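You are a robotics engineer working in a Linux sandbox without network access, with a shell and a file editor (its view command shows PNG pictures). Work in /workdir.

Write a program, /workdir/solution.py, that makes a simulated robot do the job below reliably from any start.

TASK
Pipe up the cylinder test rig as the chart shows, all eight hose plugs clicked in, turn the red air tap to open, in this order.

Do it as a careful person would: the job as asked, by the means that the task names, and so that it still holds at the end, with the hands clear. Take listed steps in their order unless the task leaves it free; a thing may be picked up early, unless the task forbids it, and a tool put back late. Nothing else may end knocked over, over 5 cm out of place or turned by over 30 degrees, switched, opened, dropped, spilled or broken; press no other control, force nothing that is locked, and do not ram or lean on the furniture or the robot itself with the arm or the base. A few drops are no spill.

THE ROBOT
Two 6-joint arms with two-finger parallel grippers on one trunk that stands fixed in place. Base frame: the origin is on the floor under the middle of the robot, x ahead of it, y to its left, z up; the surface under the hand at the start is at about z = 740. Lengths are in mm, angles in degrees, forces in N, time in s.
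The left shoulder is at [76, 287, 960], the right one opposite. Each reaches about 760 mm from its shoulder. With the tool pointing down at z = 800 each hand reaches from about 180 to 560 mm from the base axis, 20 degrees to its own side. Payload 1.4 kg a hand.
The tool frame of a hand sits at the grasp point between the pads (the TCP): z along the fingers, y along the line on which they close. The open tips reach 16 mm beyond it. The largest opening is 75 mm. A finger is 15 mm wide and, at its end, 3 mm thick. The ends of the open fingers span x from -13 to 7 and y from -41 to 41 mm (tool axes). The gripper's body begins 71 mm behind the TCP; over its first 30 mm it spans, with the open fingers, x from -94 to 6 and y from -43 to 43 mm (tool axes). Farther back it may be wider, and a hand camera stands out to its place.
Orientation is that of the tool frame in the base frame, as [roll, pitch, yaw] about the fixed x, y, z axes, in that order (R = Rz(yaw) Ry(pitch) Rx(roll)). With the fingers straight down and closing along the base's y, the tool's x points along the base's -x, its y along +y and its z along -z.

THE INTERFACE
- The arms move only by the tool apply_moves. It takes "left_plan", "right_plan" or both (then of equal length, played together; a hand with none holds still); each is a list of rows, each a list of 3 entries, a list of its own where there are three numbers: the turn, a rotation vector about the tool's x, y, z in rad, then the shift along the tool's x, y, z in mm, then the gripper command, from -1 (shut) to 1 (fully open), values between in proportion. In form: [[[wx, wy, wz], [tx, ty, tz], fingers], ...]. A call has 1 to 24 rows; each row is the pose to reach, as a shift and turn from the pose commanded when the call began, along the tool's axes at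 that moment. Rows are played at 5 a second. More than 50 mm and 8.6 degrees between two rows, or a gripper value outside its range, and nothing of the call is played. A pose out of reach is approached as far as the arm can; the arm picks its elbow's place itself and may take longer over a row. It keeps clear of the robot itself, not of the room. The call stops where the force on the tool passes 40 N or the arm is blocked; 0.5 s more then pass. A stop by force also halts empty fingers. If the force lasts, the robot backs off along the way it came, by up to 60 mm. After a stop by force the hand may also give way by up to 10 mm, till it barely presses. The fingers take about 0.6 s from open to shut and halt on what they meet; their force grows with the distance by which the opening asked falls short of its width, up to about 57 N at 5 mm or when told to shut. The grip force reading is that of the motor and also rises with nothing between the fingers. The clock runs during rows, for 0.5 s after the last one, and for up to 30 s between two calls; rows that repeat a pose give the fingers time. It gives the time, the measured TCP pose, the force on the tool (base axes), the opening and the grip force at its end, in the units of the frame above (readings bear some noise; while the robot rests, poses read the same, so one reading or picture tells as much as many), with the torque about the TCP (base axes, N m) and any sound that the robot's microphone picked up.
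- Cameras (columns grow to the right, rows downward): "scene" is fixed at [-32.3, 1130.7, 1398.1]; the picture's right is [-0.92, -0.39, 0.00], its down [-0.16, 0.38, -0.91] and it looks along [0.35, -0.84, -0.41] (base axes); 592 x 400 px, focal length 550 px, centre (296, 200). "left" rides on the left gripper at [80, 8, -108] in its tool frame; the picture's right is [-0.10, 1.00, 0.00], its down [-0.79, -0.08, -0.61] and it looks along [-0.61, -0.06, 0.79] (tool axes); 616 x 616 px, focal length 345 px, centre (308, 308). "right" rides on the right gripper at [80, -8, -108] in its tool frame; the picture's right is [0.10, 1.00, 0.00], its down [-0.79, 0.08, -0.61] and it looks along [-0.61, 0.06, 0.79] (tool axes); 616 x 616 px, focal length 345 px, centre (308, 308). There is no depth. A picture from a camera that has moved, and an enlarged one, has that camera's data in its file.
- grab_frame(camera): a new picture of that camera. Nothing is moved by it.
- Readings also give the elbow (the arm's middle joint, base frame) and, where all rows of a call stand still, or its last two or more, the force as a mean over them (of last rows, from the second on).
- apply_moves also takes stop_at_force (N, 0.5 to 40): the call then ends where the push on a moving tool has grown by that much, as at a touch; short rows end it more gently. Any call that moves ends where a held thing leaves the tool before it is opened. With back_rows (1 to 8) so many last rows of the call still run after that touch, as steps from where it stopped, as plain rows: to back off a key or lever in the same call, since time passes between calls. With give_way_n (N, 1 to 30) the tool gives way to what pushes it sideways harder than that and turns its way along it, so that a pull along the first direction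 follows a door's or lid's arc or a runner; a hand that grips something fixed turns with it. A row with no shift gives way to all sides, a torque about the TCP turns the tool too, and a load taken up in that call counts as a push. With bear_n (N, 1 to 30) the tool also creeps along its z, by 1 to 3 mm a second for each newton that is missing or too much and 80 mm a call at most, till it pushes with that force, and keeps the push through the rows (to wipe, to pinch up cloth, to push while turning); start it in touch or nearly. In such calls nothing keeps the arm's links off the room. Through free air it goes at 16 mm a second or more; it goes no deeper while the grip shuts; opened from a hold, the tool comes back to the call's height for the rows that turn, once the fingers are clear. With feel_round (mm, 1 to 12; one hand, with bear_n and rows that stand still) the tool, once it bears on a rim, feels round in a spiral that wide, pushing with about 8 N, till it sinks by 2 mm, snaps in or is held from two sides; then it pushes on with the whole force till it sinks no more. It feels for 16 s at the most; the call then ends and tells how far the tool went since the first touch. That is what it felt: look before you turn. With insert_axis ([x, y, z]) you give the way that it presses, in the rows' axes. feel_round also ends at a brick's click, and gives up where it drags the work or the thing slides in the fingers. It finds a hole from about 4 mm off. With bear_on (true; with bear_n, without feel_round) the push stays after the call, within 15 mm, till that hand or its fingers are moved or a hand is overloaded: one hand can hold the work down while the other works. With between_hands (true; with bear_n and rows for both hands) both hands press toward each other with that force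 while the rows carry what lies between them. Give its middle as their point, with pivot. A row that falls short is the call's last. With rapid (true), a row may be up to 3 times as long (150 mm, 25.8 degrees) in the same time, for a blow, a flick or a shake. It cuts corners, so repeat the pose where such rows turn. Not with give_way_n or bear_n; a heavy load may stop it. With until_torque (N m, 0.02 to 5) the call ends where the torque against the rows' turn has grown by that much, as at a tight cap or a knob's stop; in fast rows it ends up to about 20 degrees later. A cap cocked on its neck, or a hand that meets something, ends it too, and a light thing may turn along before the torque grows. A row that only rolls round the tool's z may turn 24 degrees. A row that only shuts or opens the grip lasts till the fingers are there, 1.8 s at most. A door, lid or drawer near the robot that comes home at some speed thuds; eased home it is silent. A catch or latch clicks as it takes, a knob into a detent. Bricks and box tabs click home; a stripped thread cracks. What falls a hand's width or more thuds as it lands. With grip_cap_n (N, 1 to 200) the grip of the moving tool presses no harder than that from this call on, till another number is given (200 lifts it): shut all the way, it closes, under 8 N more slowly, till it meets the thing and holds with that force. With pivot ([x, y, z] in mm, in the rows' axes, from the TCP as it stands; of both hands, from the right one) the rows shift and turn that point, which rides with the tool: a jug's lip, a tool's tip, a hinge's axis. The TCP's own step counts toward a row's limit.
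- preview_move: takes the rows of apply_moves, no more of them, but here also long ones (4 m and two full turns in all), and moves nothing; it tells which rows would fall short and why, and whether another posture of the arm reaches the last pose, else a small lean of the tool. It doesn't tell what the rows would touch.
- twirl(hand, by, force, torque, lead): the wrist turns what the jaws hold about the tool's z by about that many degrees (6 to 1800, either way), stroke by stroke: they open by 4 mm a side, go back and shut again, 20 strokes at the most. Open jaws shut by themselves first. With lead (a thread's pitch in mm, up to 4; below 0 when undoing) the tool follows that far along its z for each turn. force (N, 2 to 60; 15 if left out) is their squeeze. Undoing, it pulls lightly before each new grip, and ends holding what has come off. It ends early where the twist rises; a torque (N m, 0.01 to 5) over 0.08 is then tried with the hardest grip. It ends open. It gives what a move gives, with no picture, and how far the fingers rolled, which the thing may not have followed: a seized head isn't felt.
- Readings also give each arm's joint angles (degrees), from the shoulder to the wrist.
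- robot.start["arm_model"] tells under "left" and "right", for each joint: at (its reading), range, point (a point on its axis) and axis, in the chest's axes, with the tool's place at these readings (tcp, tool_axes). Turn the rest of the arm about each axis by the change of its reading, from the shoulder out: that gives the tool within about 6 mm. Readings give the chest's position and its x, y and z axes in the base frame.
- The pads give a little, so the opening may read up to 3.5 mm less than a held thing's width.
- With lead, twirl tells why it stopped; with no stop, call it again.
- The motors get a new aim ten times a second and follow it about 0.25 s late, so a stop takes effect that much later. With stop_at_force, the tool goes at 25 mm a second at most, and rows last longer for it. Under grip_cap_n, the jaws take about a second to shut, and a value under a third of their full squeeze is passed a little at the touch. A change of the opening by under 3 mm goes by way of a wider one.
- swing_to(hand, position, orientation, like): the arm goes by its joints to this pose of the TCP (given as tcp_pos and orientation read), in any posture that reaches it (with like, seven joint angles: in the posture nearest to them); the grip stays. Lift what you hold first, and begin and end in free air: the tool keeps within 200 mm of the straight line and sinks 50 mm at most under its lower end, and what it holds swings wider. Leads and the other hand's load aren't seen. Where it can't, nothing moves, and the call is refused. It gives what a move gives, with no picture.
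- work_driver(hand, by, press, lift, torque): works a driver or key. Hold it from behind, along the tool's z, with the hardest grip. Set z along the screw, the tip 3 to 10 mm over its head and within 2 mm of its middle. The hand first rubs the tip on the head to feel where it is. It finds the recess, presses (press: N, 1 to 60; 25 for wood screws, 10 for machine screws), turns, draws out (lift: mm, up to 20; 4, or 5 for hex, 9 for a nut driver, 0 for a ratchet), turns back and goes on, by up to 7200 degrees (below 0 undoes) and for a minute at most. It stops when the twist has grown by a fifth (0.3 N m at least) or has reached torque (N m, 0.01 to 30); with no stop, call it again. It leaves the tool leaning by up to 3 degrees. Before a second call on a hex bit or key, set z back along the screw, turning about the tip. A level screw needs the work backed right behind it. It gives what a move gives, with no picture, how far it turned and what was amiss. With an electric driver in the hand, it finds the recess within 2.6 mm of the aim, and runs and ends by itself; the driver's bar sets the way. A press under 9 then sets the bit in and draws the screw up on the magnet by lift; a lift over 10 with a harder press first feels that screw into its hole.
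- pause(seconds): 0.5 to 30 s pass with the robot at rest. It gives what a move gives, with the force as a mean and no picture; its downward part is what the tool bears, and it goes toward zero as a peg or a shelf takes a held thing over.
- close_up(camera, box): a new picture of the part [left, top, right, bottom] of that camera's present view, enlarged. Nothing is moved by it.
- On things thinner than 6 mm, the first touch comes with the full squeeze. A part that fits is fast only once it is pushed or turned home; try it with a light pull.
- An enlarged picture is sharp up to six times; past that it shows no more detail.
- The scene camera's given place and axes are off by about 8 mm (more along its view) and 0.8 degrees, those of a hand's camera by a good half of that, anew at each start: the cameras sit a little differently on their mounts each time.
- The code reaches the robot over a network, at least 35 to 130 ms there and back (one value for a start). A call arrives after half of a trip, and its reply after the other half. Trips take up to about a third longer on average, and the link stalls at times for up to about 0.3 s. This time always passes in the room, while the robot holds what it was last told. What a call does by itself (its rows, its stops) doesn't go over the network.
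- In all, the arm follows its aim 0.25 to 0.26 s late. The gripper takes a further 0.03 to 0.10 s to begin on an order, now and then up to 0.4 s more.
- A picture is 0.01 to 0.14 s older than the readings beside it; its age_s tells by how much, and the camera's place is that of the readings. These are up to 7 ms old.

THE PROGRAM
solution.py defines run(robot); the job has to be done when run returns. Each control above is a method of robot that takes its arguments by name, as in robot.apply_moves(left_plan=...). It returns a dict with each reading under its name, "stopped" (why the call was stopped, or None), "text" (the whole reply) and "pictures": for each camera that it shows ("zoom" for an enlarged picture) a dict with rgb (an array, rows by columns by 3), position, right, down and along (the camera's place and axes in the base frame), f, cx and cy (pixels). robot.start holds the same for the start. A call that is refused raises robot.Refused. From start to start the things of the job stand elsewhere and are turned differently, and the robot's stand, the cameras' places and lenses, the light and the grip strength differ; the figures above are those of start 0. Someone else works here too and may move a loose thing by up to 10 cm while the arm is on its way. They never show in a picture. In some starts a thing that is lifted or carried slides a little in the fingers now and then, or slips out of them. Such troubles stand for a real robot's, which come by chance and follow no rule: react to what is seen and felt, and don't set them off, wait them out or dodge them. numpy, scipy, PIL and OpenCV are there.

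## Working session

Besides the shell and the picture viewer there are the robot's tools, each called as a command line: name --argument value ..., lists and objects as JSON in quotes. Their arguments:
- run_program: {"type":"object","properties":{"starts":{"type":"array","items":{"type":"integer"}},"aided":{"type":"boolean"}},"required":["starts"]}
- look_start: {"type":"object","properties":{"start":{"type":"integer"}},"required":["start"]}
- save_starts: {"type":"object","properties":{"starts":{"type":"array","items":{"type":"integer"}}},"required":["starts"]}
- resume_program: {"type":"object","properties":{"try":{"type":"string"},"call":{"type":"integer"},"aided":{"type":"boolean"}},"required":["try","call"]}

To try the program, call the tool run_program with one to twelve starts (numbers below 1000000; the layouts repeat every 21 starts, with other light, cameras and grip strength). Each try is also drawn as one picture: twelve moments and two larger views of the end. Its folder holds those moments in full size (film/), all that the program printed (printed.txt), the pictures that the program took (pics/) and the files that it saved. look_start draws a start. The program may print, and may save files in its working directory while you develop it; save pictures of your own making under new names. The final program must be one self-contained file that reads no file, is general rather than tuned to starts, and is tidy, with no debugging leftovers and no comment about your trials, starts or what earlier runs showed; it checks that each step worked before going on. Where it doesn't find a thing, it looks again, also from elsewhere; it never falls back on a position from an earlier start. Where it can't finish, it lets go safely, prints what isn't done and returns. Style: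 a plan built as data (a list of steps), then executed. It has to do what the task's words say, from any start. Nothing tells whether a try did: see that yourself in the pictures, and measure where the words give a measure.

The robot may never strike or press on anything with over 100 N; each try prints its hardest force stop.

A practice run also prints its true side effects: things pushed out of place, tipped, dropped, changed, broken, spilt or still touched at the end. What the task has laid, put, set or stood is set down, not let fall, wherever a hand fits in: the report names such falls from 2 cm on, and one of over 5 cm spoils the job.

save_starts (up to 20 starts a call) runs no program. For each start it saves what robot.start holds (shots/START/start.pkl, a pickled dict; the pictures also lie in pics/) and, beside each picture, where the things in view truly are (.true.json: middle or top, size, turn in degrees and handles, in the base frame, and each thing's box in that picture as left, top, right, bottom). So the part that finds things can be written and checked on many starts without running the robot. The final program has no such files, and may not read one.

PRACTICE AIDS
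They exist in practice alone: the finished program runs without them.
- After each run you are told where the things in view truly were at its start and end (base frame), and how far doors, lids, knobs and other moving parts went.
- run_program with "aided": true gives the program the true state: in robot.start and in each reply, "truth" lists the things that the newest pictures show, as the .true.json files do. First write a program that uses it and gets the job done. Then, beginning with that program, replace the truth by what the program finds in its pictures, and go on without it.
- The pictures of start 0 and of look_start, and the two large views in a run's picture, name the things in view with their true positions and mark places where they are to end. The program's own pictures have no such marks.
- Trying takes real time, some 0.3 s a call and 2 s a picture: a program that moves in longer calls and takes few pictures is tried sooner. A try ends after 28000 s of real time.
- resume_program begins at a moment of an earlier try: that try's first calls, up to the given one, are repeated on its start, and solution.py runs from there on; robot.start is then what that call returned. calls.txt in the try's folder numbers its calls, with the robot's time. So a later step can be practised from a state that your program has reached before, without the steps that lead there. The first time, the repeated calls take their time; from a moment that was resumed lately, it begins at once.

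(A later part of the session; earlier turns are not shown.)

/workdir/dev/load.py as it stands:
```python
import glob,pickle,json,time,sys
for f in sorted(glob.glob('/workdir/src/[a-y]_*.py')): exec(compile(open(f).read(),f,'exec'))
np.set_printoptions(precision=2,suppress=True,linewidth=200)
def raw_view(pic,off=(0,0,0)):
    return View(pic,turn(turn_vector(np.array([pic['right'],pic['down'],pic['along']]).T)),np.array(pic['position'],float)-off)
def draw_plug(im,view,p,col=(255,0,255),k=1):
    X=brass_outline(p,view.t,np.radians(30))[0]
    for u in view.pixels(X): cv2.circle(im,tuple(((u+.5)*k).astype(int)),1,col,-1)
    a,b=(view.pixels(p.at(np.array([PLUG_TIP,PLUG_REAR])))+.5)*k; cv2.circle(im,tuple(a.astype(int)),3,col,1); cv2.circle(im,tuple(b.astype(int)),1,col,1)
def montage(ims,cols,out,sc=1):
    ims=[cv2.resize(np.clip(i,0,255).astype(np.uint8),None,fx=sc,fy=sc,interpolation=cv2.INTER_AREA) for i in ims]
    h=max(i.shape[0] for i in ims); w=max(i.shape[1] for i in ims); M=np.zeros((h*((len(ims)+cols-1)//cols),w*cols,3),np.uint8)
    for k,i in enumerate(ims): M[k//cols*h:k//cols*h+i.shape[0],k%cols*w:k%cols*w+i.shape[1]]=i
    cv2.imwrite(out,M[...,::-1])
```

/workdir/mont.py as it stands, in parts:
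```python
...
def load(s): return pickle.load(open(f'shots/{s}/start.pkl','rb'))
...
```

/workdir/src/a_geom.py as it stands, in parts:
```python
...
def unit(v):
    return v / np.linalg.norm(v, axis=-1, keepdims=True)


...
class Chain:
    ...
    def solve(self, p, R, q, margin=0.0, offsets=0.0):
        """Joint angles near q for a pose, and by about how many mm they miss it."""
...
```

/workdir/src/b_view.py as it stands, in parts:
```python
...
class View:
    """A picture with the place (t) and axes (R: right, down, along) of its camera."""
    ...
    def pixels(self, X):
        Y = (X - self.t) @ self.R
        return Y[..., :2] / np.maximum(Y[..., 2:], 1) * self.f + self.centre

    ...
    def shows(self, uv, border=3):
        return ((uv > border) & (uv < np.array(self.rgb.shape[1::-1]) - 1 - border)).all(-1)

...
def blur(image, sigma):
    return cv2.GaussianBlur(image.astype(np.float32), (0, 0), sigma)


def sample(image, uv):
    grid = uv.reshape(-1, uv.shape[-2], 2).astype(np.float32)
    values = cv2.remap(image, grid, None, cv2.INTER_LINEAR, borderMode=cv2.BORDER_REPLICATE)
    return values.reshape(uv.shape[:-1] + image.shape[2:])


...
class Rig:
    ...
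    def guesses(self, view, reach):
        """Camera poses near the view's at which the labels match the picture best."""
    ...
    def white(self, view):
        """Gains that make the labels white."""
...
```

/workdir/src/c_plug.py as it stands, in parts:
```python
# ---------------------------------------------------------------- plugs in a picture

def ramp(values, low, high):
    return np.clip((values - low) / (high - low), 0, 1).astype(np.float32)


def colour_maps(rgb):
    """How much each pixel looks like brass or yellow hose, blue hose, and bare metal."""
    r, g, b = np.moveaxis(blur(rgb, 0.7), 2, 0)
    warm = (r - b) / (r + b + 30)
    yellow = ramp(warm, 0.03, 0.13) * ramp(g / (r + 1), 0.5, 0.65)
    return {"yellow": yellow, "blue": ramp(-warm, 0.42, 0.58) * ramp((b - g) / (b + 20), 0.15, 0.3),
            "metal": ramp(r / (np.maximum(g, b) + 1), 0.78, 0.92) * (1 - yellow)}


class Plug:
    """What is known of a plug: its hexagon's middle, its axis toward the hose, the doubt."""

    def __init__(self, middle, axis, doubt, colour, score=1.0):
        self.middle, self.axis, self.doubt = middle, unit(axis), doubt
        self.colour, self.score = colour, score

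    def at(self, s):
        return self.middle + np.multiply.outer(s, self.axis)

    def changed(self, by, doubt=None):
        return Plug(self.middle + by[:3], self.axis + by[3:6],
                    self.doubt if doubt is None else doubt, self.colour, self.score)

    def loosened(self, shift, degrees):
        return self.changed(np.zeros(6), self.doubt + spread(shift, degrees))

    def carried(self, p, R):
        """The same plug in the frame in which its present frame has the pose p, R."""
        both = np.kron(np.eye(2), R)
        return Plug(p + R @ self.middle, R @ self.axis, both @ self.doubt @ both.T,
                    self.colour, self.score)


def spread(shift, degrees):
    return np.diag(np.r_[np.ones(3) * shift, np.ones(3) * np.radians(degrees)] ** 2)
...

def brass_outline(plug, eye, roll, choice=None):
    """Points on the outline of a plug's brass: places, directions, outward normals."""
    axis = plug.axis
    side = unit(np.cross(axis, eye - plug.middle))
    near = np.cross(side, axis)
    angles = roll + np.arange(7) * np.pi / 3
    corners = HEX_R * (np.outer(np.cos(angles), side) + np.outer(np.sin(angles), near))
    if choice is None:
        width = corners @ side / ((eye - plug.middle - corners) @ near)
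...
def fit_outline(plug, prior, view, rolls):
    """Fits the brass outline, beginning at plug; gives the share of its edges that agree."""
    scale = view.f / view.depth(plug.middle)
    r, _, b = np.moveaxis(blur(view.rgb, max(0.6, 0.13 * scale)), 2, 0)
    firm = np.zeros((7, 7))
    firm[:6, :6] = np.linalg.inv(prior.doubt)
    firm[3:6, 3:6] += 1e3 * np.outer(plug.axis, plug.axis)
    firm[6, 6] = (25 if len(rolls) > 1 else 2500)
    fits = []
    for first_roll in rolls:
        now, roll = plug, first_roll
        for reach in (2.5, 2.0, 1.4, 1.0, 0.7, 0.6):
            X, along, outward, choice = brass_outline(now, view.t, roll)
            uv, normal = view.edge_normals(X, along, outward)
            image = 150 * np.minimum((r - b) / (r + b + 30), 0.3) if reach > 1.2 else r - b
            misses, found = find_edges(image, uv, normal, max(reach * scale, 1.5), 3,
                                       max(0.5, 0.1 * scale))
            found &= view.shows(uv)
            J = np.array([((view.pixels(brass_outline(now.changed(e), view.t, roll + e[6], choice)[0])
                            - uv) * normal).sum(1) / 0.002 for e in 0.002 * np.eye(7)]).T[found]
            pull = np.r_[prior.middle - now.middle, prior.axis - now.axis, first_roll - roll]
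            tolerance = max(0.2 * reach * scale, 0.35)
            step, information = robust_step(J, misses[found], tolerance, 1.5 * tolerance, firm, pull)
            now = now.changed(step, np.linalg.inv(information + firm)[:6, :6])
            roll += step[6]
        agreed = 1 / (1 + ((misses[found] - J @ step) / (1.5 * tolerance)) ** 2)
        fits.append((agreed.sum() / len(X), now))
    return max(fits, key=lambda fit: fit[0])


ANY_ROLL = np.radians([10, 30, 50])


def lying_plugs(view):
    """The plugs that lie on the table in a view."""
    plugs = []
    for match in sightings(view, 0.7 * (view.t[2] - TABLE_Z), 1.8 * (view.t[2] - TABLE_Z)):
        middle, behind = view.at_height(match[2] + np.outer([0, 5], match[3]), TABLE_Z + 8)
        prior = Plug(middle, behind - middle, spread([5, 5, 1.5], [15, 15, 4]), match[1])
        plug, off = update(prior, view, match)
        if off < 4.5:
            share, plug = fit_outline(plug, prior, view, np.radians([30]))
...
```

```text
15 left 297 ['FALSE yellow [588. -39. 748.] sc0.97 sh0.43 off2.9 e140 dy120', 'FALSE yellow [ 872. -110.  748.] sc0.96 sh0.42 off1.8 e383 dy-76', 'FALSE yellow [364. 228. 748.] sc0.95 sh0.58 off2.3 e10 dy0', 'FALSE yellow [360. 282. 748.] sc0.94 sh0.90 off2.2 e2 dy2', 'FALSE yellow [ 875. -148.  749.] sc0.94 sh0.59 off3.0 e385 dy115', 'FALSE yellow [771. 110. 747.] sc0.93 sh0.44 off1.4 e375 dy24', 'FALSE yellow [ 475. -255.  748.] sc0.93 sh0.68 off1.2 e4 dy-2', 'FALSE yellow [ 557. -224.  747.] sc0.90 sh0.39 off3.5 e84 dy166', 'FALSE yellow [ 458. -305.  749.] sc0.89 sh0.64 off1.1 e4 dy1', 'FALSE yellow [ 558. -472.  749.] sc0.87 sh0.30 off4.5 e191 dy6', 'FALSE yellow [572. 376. 748.] sc0.78 sh0.37 off4.2 e105 dy175', 'FALSE yellow [ 537. -212.  748.] sc0.78 sh0.36 off2.2 e72 dy176',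 'FALSE yellow [528. 381. 748.] sc0.75 sh0.38 off4.4 e61 dy-177', 'FALSE yellow [558. 378. 748.] sc0.75 sh0.37 off3.0 e91 dy-177', 'FALSE yellow [ 525. -206.  748.] sc0.75 sh0.40 off2.5 e59 dy179', 'FALSE yellow [511. 328. 749.] sc0.74 sh0.35 off4.1 e54 dy172', 'FALSE yellow [496. 384. 748.] sc0.74 sh0.20 off2.1 e29 dy-162', 'MISS b [460, 201, 476, 237]', 'MISS b [415, 215, 430, 250]', 'MISS b [87, 317, 101, 341]', 'MISS b [49, 310, 65, 335]']
16 left 281 ['FALSE yellow [466. 268. 748.] sc0.98 sh0.50 off2.3 e5 dy13', 'FALSE yellow [ 572. -464.  748.] sc0.92 sh0.18 off4.1 e215 dy-110', 'FALSE yellow [483. 293. 748.] sc0.81 sh0.28 off4.3 e28 dy52', 'FALSE yellow [444. 278. 748.] sc0.79 sh0.28 off3.2 e29 dy-1', 'FALSE yellow [437. 346. 748.] sc0.78 sh0.38 off3.7 e85 dy152', 'FALSE yellow [392. 276. 748.] sc0.77 sh0.33 off4.1 e55 dy174', 'FALSE yellow [409. 333. 748.] sc0.76 sh0.33 off3.7 e75 dy-173', 'FALSE yellow [399. 332. 748.] sc0.76 sh0.33 off4.4 e65 dy-175', 'FALSE yellow [418. 284. 748.] sc0.76 sh0.37 off4.0 e56 dy151', 'FALSE yellow [401. 275. 748.] sc0.75 sh0.31 off4.2 e64 dy176', 'MISS b [434, 290, 450, 313]', 'MISS b [397, 306, 406, 327]', 'MISS b [17, 265, 48, 294]', 'MISS b [0, 281, 18, 304]']
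16 right 204 ['FALSE yellow [586. -73. 748.] sc0.98 sh0.75 off2.8 e183 dy96', 'FALSE yellow [849. -92. 748.] sc0.97 sh0.52 off1.9 e421 dy87', 'FALSE yellow [852. -32. 747.] sc0.96 sh0.60 off2.1 e436 dy-113', 'FALSE yellow [494. 218. 748.] sc0.92 sh0.70 off0.8 e3 dy4', 'FALSE yellow [ 374. -286.  748.] sc0.89 sh0.36 off4.1 e12 dy-20', 'FALSE yellow [ 502. -522.  748.] sc0.89 sh0.06 off2.7 e211 dy-85', 'FALSE yellow [473. 269. 749.] sc0.85 sh0.31 off2.5 e3 dy49', 'FALSE yellow [431. 277. 748.] sc0.83 sh0.13 off3.0 e41 dy75', 'FALSE yellow [ 544. -252.  748.] sc0.82 sh0.33 off2.6 e111 dy-177', 'FALSE yellow [ 538. -178.  748.] sc0.78 sh0.32 off2.4 e100 dy179', 'FALSE yellow [ 483. -188.  748.] sc0.76 sh0.39 off1.9 e46 dy5', 'FALSE yellow [ 502. -237.  748.] sc0.76 sh0.37 off4.0 e68 dy179', 'FALSE yellow [ 493. -236.  748.] sc0.76 sh0.39 off3.1 e59 dy174', 'FALSE yellow [ 472. -233.  748.] sc0.73 sh0.32 off3.5 e38 dy179', 'MISS b [580, 298, 597, 324]', 'MISS b [540, 308, 554, 333]', 'MISS b [171, 183, 191, 224]', 'MISS b [123, 188, 146, 229]']
17 left 269 ['FALSE yellow [942. 274. 748.] sc0.97 sh0.43 off4.2 e459 dy28', 'FALSE yellow [768. 203. 748.] sc0.96 sh0.48 off2.7 e321 dy4', 'FALSE yellow [488. 414. 749.] sc0.95 sh0.79 off2.0 e2 dy2', 'FALSE yellow [585.   6. 748.] sc0.92 sh0.43 off2.8 e234 dy-28', 'FALSE yellow [492. 376. 748.] sc0.88 sh0.39 off3.4 e7 dy166', 'FALSE yellow [356. -41. 748.] sc0.86 sh0.44 off1.9 e2 dy176', 'FALSE yellow [880. 206. 748.] sc0.83 sh0.42 off4.1 e421 dy-176', 'FALSE yellow [921. 215. 748.] sc0.82 sh0.40 off2.3 e455 dy5', 'FALSE yellow [ 443. -108.  748.] sc0.81 sh0.11 off3.3 e112 dy42', 'FALSE yellow [811. 206. 747.] sc0.81 sh0.38 off3.1 e357 dy4', 'FALSE yellow [380. -87. 748.] sc0.79 sh0.25 off1.6 e53 dy145', 'FALSE yellow [420. -98. 748.]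 sc0.76 sh0.30 off3.5 e87 dy-118', 'FALSE yellow [475. 389. 748.] sc0.74 sh0.39 off4.5 e27 dy167', 'MISS b [432, 246, 446, 279]', 'MISS b [398, 251, 411, 278]', 'MISS y [23, 165, 53, 192]', 'MISS y [5, 138, 26, 185]']
18 left 259 ['FALSE yellow [328. 135. 748.] sc0.97 sh0.55 off3.2 e10 dy0', 'FALSE yellow [330. 189. 748.] sc0.96 sh0.50 off3.3 e8 dy1', 'FALSE yellow [772.  68. 748.] sc0.95 sh0.47 off2.6 e375 dy11', 'FALSE yellow [ 413. -251.  749.] sc0.94 sh0.58 off1.9 e4 dy4', 'FALSE yellow [ 461. -143.  748.] sc0.93 sh0.17 off3.1 e68 dy-36', 'FALSE yellow [ 411. -140.  748.] sc0.91 sh0.43 off2.2 e64 dy-170', 'FALSE yellow [980.  75. 747.] sc0.91 sh0.48 off3.3 e558 dy-168', 'FALSE yellow [ 401. -191.  748.] sc0.87 sh0.27 off3.3 e29 dy156', 'FALSE yellow [ 420. -204.  748.] sc0.87 sh0.45 off2.9 e9 dy-12', 'FALSE yellow [876.  74. 747.] sc0.82 sh0.43 off3.9 e463 dy10', 'FALSE yellow [ 366. -140.  748.] sc0.82 sh0.39 off2.5 e26 dy-12', 'FALSE yellow [812.  70. 747.] sc0.82 sh0.45 off2.6 e407 dy11', 'FALSE yellow [849.  66. 747.] sc0.81 sh0.43 off2.4 e442 dy9', 'FALSE yellow [ 489. -166.  748.] sc0.78 sh0.30 off2.9 e70 dy124', 'MISS y [436, 279, 447, 297]', 'MISS b [380, 196, 395, 236]', 'MISS b [336, 200, 348, 239]', 'MISS y [60, 230, 88, 265]', 'MISS b [88, 285, 104, 315]', 'MISS b [45, 280, 63, 310]']
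18 right 206 ['FALSE yellow [587. -73. 748.] sc0.98 sh0.81 off2.9 e205 dy106', 'FALSE yellow [857. -86. 749.] sc0.97 sh0.62 off2.3 e444 dy-74', 'FALSE yellow [ 856. -149.  748.] sc0.97 sh0.60 off2.7 e432 dy102', 'FALSE yellow [335. 135. 748.] sc0.96 sh0.44 off3.0 e3 dy3', 'FALSE yellow [ 413. -254.  749.] sc0.94 sh0.81 off2.0 e3 dy-1', 'FALSE yellow [ 419. -198.  748.] sc0.93 sh0.37 off3.2 e10 dy17', 'FALSE yellow [ 502. -527.  748.] sc0.89 sh0.03 off1.2 e286 dy-67', 'FALSE yellow [332. 188. 748.] sc0.87 sh0.40 off4.0 e7 dy-13', 'FALSE yellow [ 398. -191.  748.] sc0.85 sh0.26 off4.3 e32 dy158', 'FALSE yellow [ 388. -463.  748.] sc0.79 sh0.35 off3.5 e210 dy-44', 'FALSE yellow [ 481. -146.  748.] sc0.79 sh0.40 off4.1 e77 dy145', 'FALSE yellow [526. 319. 749.] sc0.75 sh0.38 off4.4 e65 dy-177', 'FALSE yellow [503. 267. 748.] sc0.75 sh0.43 off3.3 e46 dy174', 'MISS b [536, 214, 561, 251]', 'MISS b [494, 210, 516, 248]', 'MISS b [223, 255, 233, 286]', 'MISS b [177, 243, 191, 275]']
19 left 290 ['FALSE yellow [721.  62. 749.] sc0.95 sh0.48 off2.2 e370 dy13', 'FALSE yellow [367. 195. 748.] sc0.95 sh0.55 off2.9 e9 dy1', 'FALSE yellow [375. 248. 748.] sc0.95 sh0.49 off2.9 e10 dy0', 'FALSE yellow [468. 288. 748.] sc0.93 sh0.03 off4.2 e65 dy173', 'FALSE yellow [827.  67. 748.] sc0.90 sh0.33 off1.1 e469 dy-170', 'FALSE yellow [ 790. -150.  747.] sc0.90 sh0.46 off2.3 e343 dy-52', 'FALSE yellow [750.  63. 747.] sc0.81 sh0.42 off1.7 e397 dy14', 'FALSE yellow [504. 355. 748.] sc0.79 sh0.35 off3.9 e104 dy177', 'FALSE yellow [455. 339. 748.] sc0.77 sh0.33 off2.9 e54 dy-176', 'FALSE yellow [428. 345. 748.] sc0.75 sh0.23 off1.5 e27 dy-164', 'FALSE yellow [485. 344. 748.] sc0.74 sh0.41 off4.4 e84 dy5', 'MISS b [426, 235, 443, 272]', 'MISS b [383, 232, 399, 269]', 'MISS b [0, 278, 9, 292]']
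19 right 192 ['FALSE yellow [534. -77. 748.] sc0.99 sh0.64 off3.3 e154 dy53', 'FALSE yellow [801. -91. 748.] sc0.97 sh0.57 off2.0 e371 dy-121', 'FALSE yellow [ 802. -153.  747.] sc0.96 sh0.56 off2.2 e354 dy55', 'FALSE yellow [ 535. -132.  748.] sc0.93 sh0.33 off3.4 e123 dy-173', 'FALSE yellow [ 358. -320.  748.] sc0.92 sh0.35 off4.0 e7 dy-6', 'FALSE yellow [475. 348. 748.] sc0.85 sh0.08 off0.6 e74 dy92', 'FALSE yellow [541. 291. 748.] sc0.80 sh0.33 off3.9 e138 dy-138', 'FALSE yellow [475. 344. 748.] sc0.79 sh0.00 off3.0 e74 dy3', 'FALSE yellow [ 496. -195.  748.] sc0.78 sh0.35 off3.9 e52 dy160', 'FALSE yellow [492. 289. 748.] sc0.76 sh0.39 off4.3 e89 dy170', 'FALSE yellow [ 467. -151.  748.] sc0.75 sh0.43 off3.0 e55 dy-14', 'FALSE yellow [ 461. -153.  748.] sc0.74 sh0.36 off4.5 e49 dy170', 'MISS b [568, 247, 599, 280]', 'MISS b [531, 237, 561, 271]', 'MISS y [205, 273, 224, 296]', 'MISS b [109, 195, 143, 230]', 'MISS b [79, 217, 114, 250]']
103
[  -0.69    0.36    0.25   -0.37    1.      0.63    1.55 -167.01  -66.44]
[  2.67   1.61   0.22   4.01   0.04   0.14   0.62  49.73 260.39]
[  -5.64   -4.89   -1.14  -22.89    0.79    0.28    0.71 -235.01 -244.3 ]
[ 13.25   5.46   0.53   5.02   1.     0.89   4.35 -44.96 465.43]
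real	1m0.738s
user	0m59.030s
sys	0m1.651s
```

```bash
cd /workdir; cat > dev/prep.py <<'E'
exec(open('/workdir/dev/load.py').read())
D=[]
def add(pic,T,off,tag):
    v=raw_view(pic,off)
    fits=[RIG.fit(g,(6,4,3,2,2),2,10) for g in RIG.guesses(v,35)]
    if not fits: return
    v,n,H=max(fits,key=lambda f:f[1])
    if n<150: return
    D.append((tag,dict(v.picture),RIG.white(v),v.R,v.t,[t for t in T if 'plug' in t['name']],off))
for s in range(20):
    S=pickle.load(open(f'shots/{s}/start.pkl','rb'))
    tap=[t for f in glob.glob(f'shots/{s}/pics/*.true.json') for t in json.load(open(f))['things'] if 'tap' in t['name']][0]['pivot']; off=np.array([tap[0],tap[1],0])
    for h in('left','right'): add(S['pictures'][h],json.load(open(f'shots/{s}/pics/000_{h}.true.json'))['things'],off,f'{s}{h[0]}')
pickle.dump(D,open('dev/set1.pkl','wb'))
C={}; crops=[]
for tag,pic,w,R,t,T,off in D:
    v=View(pic,R,t); im=blur(v.rgb*w,.7)
    C.setdefault('white',[]).append(w*100)
    for X in ([-130,200,748],[-100,40,748],[-170,170,748]):
        u=v.pixels(np.array([X],float))
        if v.shows(u)[0] and u[0,1]<250: C.setdefault('plate',[]).append(sample(im,u[None])[0,0])
    for p in T:
        a=np.radians(p['yaw']-90); ax=np.array([np.cos(a),np.sin(a),0]); c=np.array(p['centre'])-off; sd=np.cross(UP,ax); u=v.pixels(c)
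        if not v.shows(u,25) or u[1]>245: continue
        for nm,s in(('nip',-16),('brass',4),(p['name'][:4],20),('hose'+p['name'][0],32)):
            cols=sample(im,v.pixels(c+s*ax+np.arange(-3,4)[:,None]*sd*(.5 if nm=='nip' else 1))[None])[0]
            k=np.argmax(cols[:,0]-cols[:,2]) if nm in('yell','hosey') else np.argmin(cols[:,0]/cols[:,2]) if nm in('blue','hoseb') else 3
            C.setdefault(nm,[]).append(cols[k])
        C.setdefault('table',[]).append(sample(im,v.pixels(c+sd*18)[None,None])[0,0])
        x,y=u.astype(int); crops.append(cv2.resize((v.rgb*w)[y-24:y+25,x-18:x+19],None,fx=3,fy=3,interpolation=cv2.INTER_CUBIC))
for k,c in C.items():
    c=np.array(c); r,g,b=c.T; q=lambda x:np.percentile(x,[3,25,50,75,97]); print(k.ljust(6),np.median(c,0).round(),'warm',q((r-b)/(r+b+30)),'(b-g)',q((b-g)/(b+20)),'r/g',q(r/g))
montage(crops[::2][:48],16,'view/a.png')
E
python3 dev/prep.py
```

```text
white  [105. 100.  95.] warm [0.02 0.03 0.04 0.05 0.08] (b-g) [-0.08 -0.05 -0.04 -0.04 -0.02] r/g [1.01 1.03 1.05 1.06 1.1 ]
plate  [ 99. 141. 196.] warm [-0.38 -0.35 -0.3  -0.28 -0.25] (b-g) [0.22 0.24 0.25 0.27 0.29] r/g [0.59 0.64 0.7  0.72 0.76]
nip    [213. 214. 205.] warm [0.   0.01 0.02 0.03 0.04] (b-g) [-0.06 -0.04 -0.04 -0.03 -0.02] r/g [0.98 0.99 1.   1.01 1.04]
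brass  [245. 227. 142.] warm [0.05 0.14 0.26 0.3  0.35] (b-g) [-0.79 -0.65 -0.56 -0.27 -0.06] r/g [1.02 1.05 1.09 1.12 1.15]
yell   [241. 213.  49.] warm [0.41 0.58 0.6  0.63 0.65] (b-g) [-2.93 -2.59 -2.31 -2.18 -1.37] r/g [1.05 1.13 1.14 1.15 1.17]
hosey  [242. 214.  73.] warm [0.3  0.46 0.49 0.51 0.57] (b-g) [-2.12 -1.72 -1.56 -1.35 -0.81] r/g [1.04 1.1  1.12 1.14 1.16]
table  [127. 156. 148.] warm [-0.1  -0.08 -0.07 -0.06 -0.04] (b-g) [-0.09 -0.06 -0.05 -0.04 -0.01] r/g [0.75 0.79 0.81 0.82 0.85]
blue   [ 50. 124. 224.] warm [-0.64 -0.6  -0.58 -0.55 -0.52] (b-g) [0.36 0.39 0.41 0.42 0.45] r/g [0.32 0.36 0.4  0.42 0.46]
hoseb  [ 54. 123. 209.] warm [-0.6  -0.56 -0.54 -0.51 -0.41] (b-g) [0.3  0.36 0.38 0.4  0.42] r/g [0.36 0.4  0.44 0.47 0.56]
```

View /workdir/view/a.png

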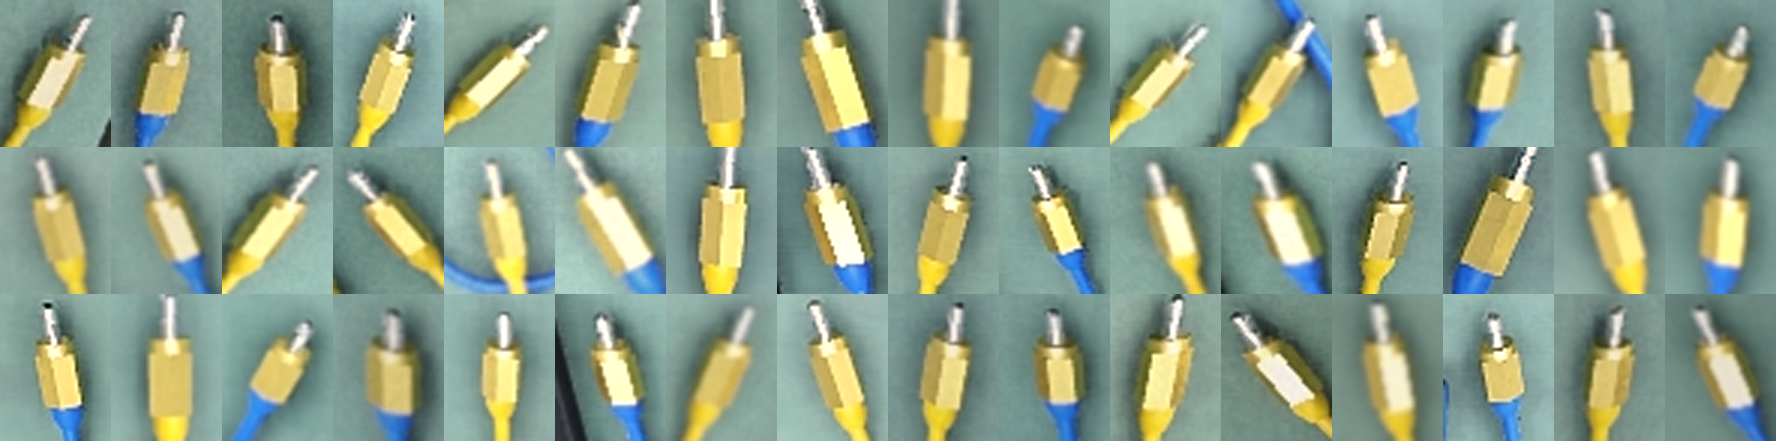

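```bash
cd /workdir; python3 - <<'E'
s=open('src/c_plug.py').read()
a=s.index('def brass_outline'); b=s.index('ANY_ROLL')
head='''# ---------------------------------------------------------------- plugs in a picture

def ramp(values, low, high):
    return np.clip((values - low) / (high - low), 0, 1).astype(np.float32)


def colour_maps(rgb, scale):
    """How much each pixel looks like brass, steel or a hose, at scale pixels per mm."""
    r, g, b = np.moveaxis(blur(rgb, max(0.6, 0.2 * scale)), 2, 0)
    warmth = (r - b) / (r + b + 30)
    warm = ramp(warmth, 0.05, 0.17) * ramp(g / (r + 1), 0.5, 0.65)
    disc = cv2.getStructuringElement(cv2.MORPH_ELLIPSE, (int(4.5 * scale) * 2 + 1,) * 2)
    glint = cv2.morphologyEx(warm, cv2.MORPH_CLOSE, disc) * ramp(r, 170, 210)
    warm = np.maximum(warm, glint)
    return {"warm": warm, "brass": warm * (1 - 0.9 * ramp(warmth, 0.42, 0.58)),
            "yellow": warm * ramp(warmth, 0.33, 0.5), "blue": ramp(-warmth, 0.36, 0.52),
            "steel": ramp(warmth, -0.2, -0.1) * ramp(r / (g + 1), 0.8, 0.92) * (1 - warm)}


class Plug:
    """What is known of a plug: its hexagon's middle, its axis toward the hose, the doubt."""

    def __init__(self, colour, middle, axis, doubt, score=0.0):
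        self.colour, self.middle, self.axis = colour, middle, axis
        self.doubt, self.score = doubt, score

    def at(self, s):
        return self.middle + np.multiply.outer(s, self.axis)

    def changed(self, by, doubt=None):
        return Plug(self.colour, self.middle + by[:3], unit(self.axis + by[3:6]),
                    self.doubt if doubt is None else doubt, self.score)

    def loosened(self, shift, degrees):
        return self.changed(np.zeros(6), self.doubt + spread(shift, degrees))

    def carried(self, p, R):
        """The same plug in a frame in which its present frame has the pose p, R."""
        both = np.kron(np.eye(2), R)
        return Plug(self.colour, p + R @ self.middle, R @ self.axis,
                    both @ self.doubt @ both.T, self.score)


def spread(shift, degrees):
    return np.diag(np.r_[np.ones(3) * shift, np.ones(3) * np.radians(degrees)] ** 2)


def grid(along, across):
    return np.array([(s, w) for s in along for w in across], float)


# Patches of a plug's picture (mm along, across), the map they show or don't, their weight.
PATCHES = [
    (grid((-11.5, -6, 0, 4, 7.5), (-5.5, -2, 2, 5.5)), "brass", True, 4.0),
    (grid((-10, -4, 2, 7), (-10, 10)), "warm", False, 1.5),
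    (grid((-17, -21), (-5.5, 0, 5.5)), "warm", False, 1.5),
    (grid((-18, -20, -23, -25), (-1, 1)), "steel", True, 0.7),
    (grid((17, 21), (-7.5, 7.5)), "warm", False, 0.7),
    (grid((12.5, 15), (-2.5, 0, 2.5)), "hose", True, 2.0),
    (grid((18, 21, 24, 27), (0,)), "hose", True, 0.8),
]


def likeness(maps, view, colour, states):
    """From 0 to 1: how much the picture looks like plugs in these states (middle, axis)."""
    middle, axis = states[:, :3], states[:, 3:]
    side = unit(np.cross(axis, view.t - middle) + 1e-9)
    uv = view.pixels(middle)
    along, across = view.pixels(middle + axis) - uv, view.pixels(middle + side) - uv
    total = 0
    for points, name, wanted, weight in PATCHES:
        at = uv[:, None] + points[:, :1] * along[:, None] + points[:, 1:] * across[:, None]
        share = sample(maps[colour if name == "hose" else name], at).mean(1)
        total = total + weight * np.log(0.05 + 0.95 * (share if wanted else 1 - share))
    return np.exp(total / sum(patch[3] for patch in PATCHES))


def search_near(maps, view, prior, uv):
    """The plug that the prior allows and that best matches the picture near a pixel."""
    random = np.random.default_rng(0)
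    firm, mean = np.linalg.inv(prior.doubt), np.r_[prior.middle, prior.axis]
    near = np.linalg.inv(prior.doubt[:3, :3] + 9 * np.eye(3))
    ray = view.ray(uv)
    reach = ray @ near @ (prior.middle - view.t) / (ray @ near @ ray)
    spot = view.t + reach * ray
    if reach < 60 or (spot - prior.middle) @ near @ (spot - prior.middle) > 16:
        return None
    place = np.linalg.inv(firm[:3, :3] + (np.eye(3) - 0.99 * np.outer(ray, ray)) / 4)
    axes = unit(random.multivariate_normal(prior.axis, 2 * prior.doubt[3:, 3:], 1200))
    slides = random.uniform(-7, 7, (1200, 1)) * (np.trace(prior.doubt[:3, :3]) > 40)
    start = place @ (firm[:3, :3] @ (prior.middle - spot)) + spot
    states = np.c_[random.multivariate_normal(start, place, 1200) + slides * axes, axes]
    for _ in range(5):
        scores = likeness(maps, view, prior.colour, states)
        merit = scores - 0.004 * np.einsum("ni,ij,nj->n", states - mean, firm, states - mean)
        order = np.argsort(-merit)[:40]
        best = states[order][states[order, 3:] @ states[order[0], 3:] > 0.6]
        states = random.multivariate_normal(best.mean(0), 1.5 * np.cov(best.T, ddof=0)
                                            + spread(0.4, 2.5), 300)
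        states[:, 3:] = unit(states[:, 3:])
    return Plug(prior.colour, best[:, :3].mean(0), unit(best[:, 3:].mean(0)), prior.doubt,
                scores[order[0]])


def find_plugs(view, prior, scale, rolls, least=0.62):
    """The plugs in a view that agree with a prior, the likeliest first."""
    maps = colour_maps(view.rgb, scale)
    solid = (blur(maps["brass"], 0.9 * scale) > 0.5).astype(np.uint8)
    radius = cv2.distanceTransform(solid, cv2.DIST_L2, 5)
    found = []
    for _ in range(40):
        _, size, _, uv = cv2.minMaxLoc(radius)
        if size < 2.6 * scale:
            break
        cv2.circle(radius, uv, int(1.8 * size) + 1, 0, -1)
        plug = search_near(maps, view, prior, np.array(uv, float))
        if plug is not None and plug.score > least:
            found.append(plug)
    kept = []
    for plug in sorted(found, key=lambda p: -p.score):
        if all(np.linalg.norm(np.cross(view.ray(view.pixels(plug.middle)), k.middle - view.t)) > 11
               for k in kept):
            share, plug = fit_outline(plug, prior, view, rolls)
            plug.share = share
            kept.append(plug)
    return kept


'''
body=s[a:b].replace('''            pull = np.r_[prior.middle - now.middle, prior.axis - now.axis, first_roll - roll]''','''            pull = np.r_[prior.middle - now.middle, aim - now.axis, first_roll - roll]''').replace('''    fits = []
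''','''    aim = prior.axis if prior.axis @ prior.axis > 0.9 else unit(np.linalg.solve(
        firm[3:6, 3:6], 1e3 * plug.axis))
    fits = []
''')
tail='''ANY_ROLL = np.radians([10, 30, 50])


def lying_plugs(view, colour):
    """The plugs of a colour that lie on the table in a view."""
    anywhere = Plug(colour, np.array([-100.0, 100.0, TABLE_Z + 8]), np.zeros(3),
                    spread([300, 400, 1.5], [60, 60, 4]))
    return find_plugs(view, anywhere, view.f / (view.t[2] - TABLE_Z), np.radians([30]))


'''
open('src/c_plug.py','w').write(head+body+tail)
E
cat > dev/t1.py <<'E'
exec(open('/workdir/dev/load.py').read())
E=[];F=[];M=[];crops=[]
for tag,pic,w,R,t,TP,off in pickle.load(open('dev/set1.pkl','rb')):
    v=View(dict(pic,rgb=pic['rgb']*w),R,t); used=set()
    for p in lying_plugs(v,'yellow')+lying_plugs(v,'blue'):
        c=p.at(-4.5)+off; k=min(range(len(TP)),key=lambda k:np.linalg.norm(c-TP[k]['centre'])); t=TP[k]; e=c-t['centre']
        dy=(np.degrees(np.arctan2(p.axis[1],p.axis[0]))+90-t['yaw']+180)%360-180
        if np.linalg.norm(e)<15 and abs(dy)<30 and t['name'][0]==p.colour[0]: E.append(np.r_[e,dy,p.score,p.share]); used.add(k)
        elif p.middle[0]<60: F.append(f'{tag} {p.colour[0]} sc{p.score:.2f} sh{p.share:.2f} e{np.linalg.norm(e):.0f} dy{dy:.0f}')
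    for k,t in enumerate(TP):
        u=v.pixels(np.array(t['centre'])-off)
        if k not in used and v.shows(u,25) and u[1]<250: M.append(tag); x,y=u.astype(int); crops.append(cv2.resize(v.rgb[y-24:y+25,x-18:x+19],None,fx=3,fy=3))
E=np.array(E); print(len(E),np.median(E,0),E.std(0),np.percentile(E,[0,5,95,100],axis=0),sep='\n'); print(len(F),F[:14]); print(len(M),M[:30])
if crops: montage(crops[:16],16,'view/a.png')
E
time python3 dev/t1.py
```

```text
184
[-1.23  0.47  0.15  0.08  0.93  0.65]
[1.03 1.7  0.27 3.11 0.07 0.12]
[[-3.27 -3.81 -1.15 -8.32  0.65  0.35]
 [-2.83 -2.72 -0.35 -4.75  0.78  0.45]
 [ 0.35  3.26  0.44  5.77  1.    0.84]
 [ 3.85  4.81  0.75 10.85  1.    0.91]]
369 ['0l y sc0.67 sh0.33 e35 dy96', '0l y sc0.64 sh0.34 e41 dy-138', '0l y sc0.62 sh0.27 e143 dy-139', '0r y sc0.88 sh0.10 e219 dy138', '0r y sc0.86 sh0.63 e171 dy158', '0r y sc0.76 sh0.00 e212 dy-41', '0r y sc0.76 sh0.27 e183 dy-21', '0r y sc0.75 sh0.17 e167 dy-16', '0r y sc0.74 sh0.03 e209 dy146', '0r y sc0.74 sh0.32 e200 dy-35', '0r y sc0.73 sh0.27 e133 dy-31', '0r y sc0.73 sh0.26 e156 dy-4', '0r y sc0.72 sh0.37 e242 dy-50', '0r y sc0.72 sh0.35 e196 dy-26']
2 ['4l', '17l']
real	0m43.937s
user	0m43.620s
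sys	0m0.464s
```

```bash
cd /workdir && ls . src dev view | head -120 && cat mk.sh && cat src/a_geom.py
```

```text
.:
dev
mk.sh
mm.py
mont.py
pics
runs
shots
solution.py
src
start0
tr.py
view

dev:
ba0.py
ba1.pkl
ba1.py
base.py
e1.py
e2.py
e3.py
err.py
kin.py
lag.py
load.py
prep.py
set1.pkl
t1.py
tips.py
vis.py
ws.py

src:
a_geom.py
b_view.py
c_plug.py

view:
a.png
b.png
m_left_0.png
m_left_12.png
m_left_18.png
m_left_6.png
m_right_0.png
m_right_12.png
m_right_18.png
m_right_6.png
m_scene_0.png
m_scene_18.png
m_scene_9.png
#!/bin/bash
cd /workdir; cat dev/kin.py dev/base.py "$@" > solution.py
"""Pipes up the cylinder test rig as its chart shows and then opens the air tap.

All places are given in the rig's own frame: the origin is on the floor under the tap's
pivot, x points to the chart, y to the left, z up (mm). Each hand learns from pictures of
the rig where it truly is in that frame.
"""
import cv2
import numpy as np
from scipy.optimize import least_squares
from scipy.spatial.transform import Rotation

EX, EY, UP = np.eye(3)

# ---------------------------------------------------------------- the things of the job

TABLE_Z, PLATE_Z, SOCKET_Z = 740.0, 748.0, 794.0
SOCKETS = {"1": (0, 225), "2": (0, 175), "3": (0, 125), "4": (0, 75),
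           "A": (-75, 230), "B": (-75, 140), "C": (-150, 0), "D": (-150, 90)}
RIG_MIDDLE = np.array([-70.0, 110.0, 770.0])

# A plug, measured from the middle of its hexagon toward the hose.
PLUG_TIP, PLUG_FRONT, HEX_HALF, PLUG_REAR = -27.5, -13.5, 9.5, 18.5
COLLAR_R, HEX_R = 6.8, 8.08


# ---------------------------------------------------------------- geometry

def unit(v):
    return v / np.linalg.norm(v, axis=-1, keepdims=True)


def turn(vector):
    """The rotation matrix of a rotation vector."""
    return cv2.Rodrigues(np.asarray(vector, float).reshape(3, 1))[0]


def turn_vector(matrix):
    return Rotation.from_matrix(matrix).as_rotvec()


def turn_between(a, b):
    """The shortest rotation that takes the direction a to b."""
    n = np.cross(a, b)
    return turn(n * np.arctan2(np.linalg.norm(n), a @ b) / (np.linalg.norm(n) + 1e-12))


def angle_between(a, b):
    return np.degrees(np.arccos(np.clip(unit(a) @ unit(b), -1, 1)))


def attitude(yaw, lean):
    """Tool axes for a heading and a lean of the fingers forward from straight down."""
    return turn(UP * np.radians(yaw)) @ turn(-EY * np.radians(lean)) @ np.diag([-1.0, 1, -1])


def socket(name):
    return np.array([*SOCKETS[name], SOCKET_Z], float)


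class Chain:
    """The six joints of an arm, as the robot itself reckons with them."""

    def __init__(self, model, chest):
        self.used = [i for i, axis in enumerate(model["axis"]) if np.any(axis)]
        self.at = np.array(model["at"])[self.used]
        self.low, self.high = np.array(model["range"])[self.used].T
        self.points = np.array(model["point"])[self.used] + chest
        self.axes = unit(np.array(model["axis"])[self.used])
        self.tcp = np.array(model["tcp"]) + chest
        self.tool = turn(turn_vector(np.array(model["tool_axes"]).T))

    def links(self, q):
        """The tool's place and axes, and a point on and the axis of each joint."""
        R, t, points, axes = np.eye(3), np.zeros(3), [], []
        for point, axis, angle in zip(self.points, self.axes, np.radians(q - self.at)):
            points.append(R @ point + t)
            axes.append(R @ axis)
            R = R @ turn(axis * angle)
            t = points[-1] - R @ point
        return R @ self.tcp + t, R @ self.tool, np.array(points), np.array(axes)

    def pose(self, q):
        return self.links(q)[:2]

    def solve(self, p, R, q, margin=0.0, offsets=0.0):
        """Joint angles near q for a pose, and by about how many mm they miss it."""
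        for _ in range(40):
            now, axes_now, points, axes = self.links(q + offsets)
            miss = np.r_[p - now, 200 * turn_vector(R @ axes_now.T)]
            if np.linalg.norm(miss) < 0.02:
                break
            J = np.r_[np.cross(axes, now - points).T, 200 * axes.T]
            step = np.degrees(np.linalg.solve(J.T @ J + 25 * np.eye(6), J.T @ miss))
            q = np.clip(q + step * min(1, 20 / np.abs(step).max()),
                        self.low + margin, self.high - margin)
        return q, np.linalg.norm(miss)
```

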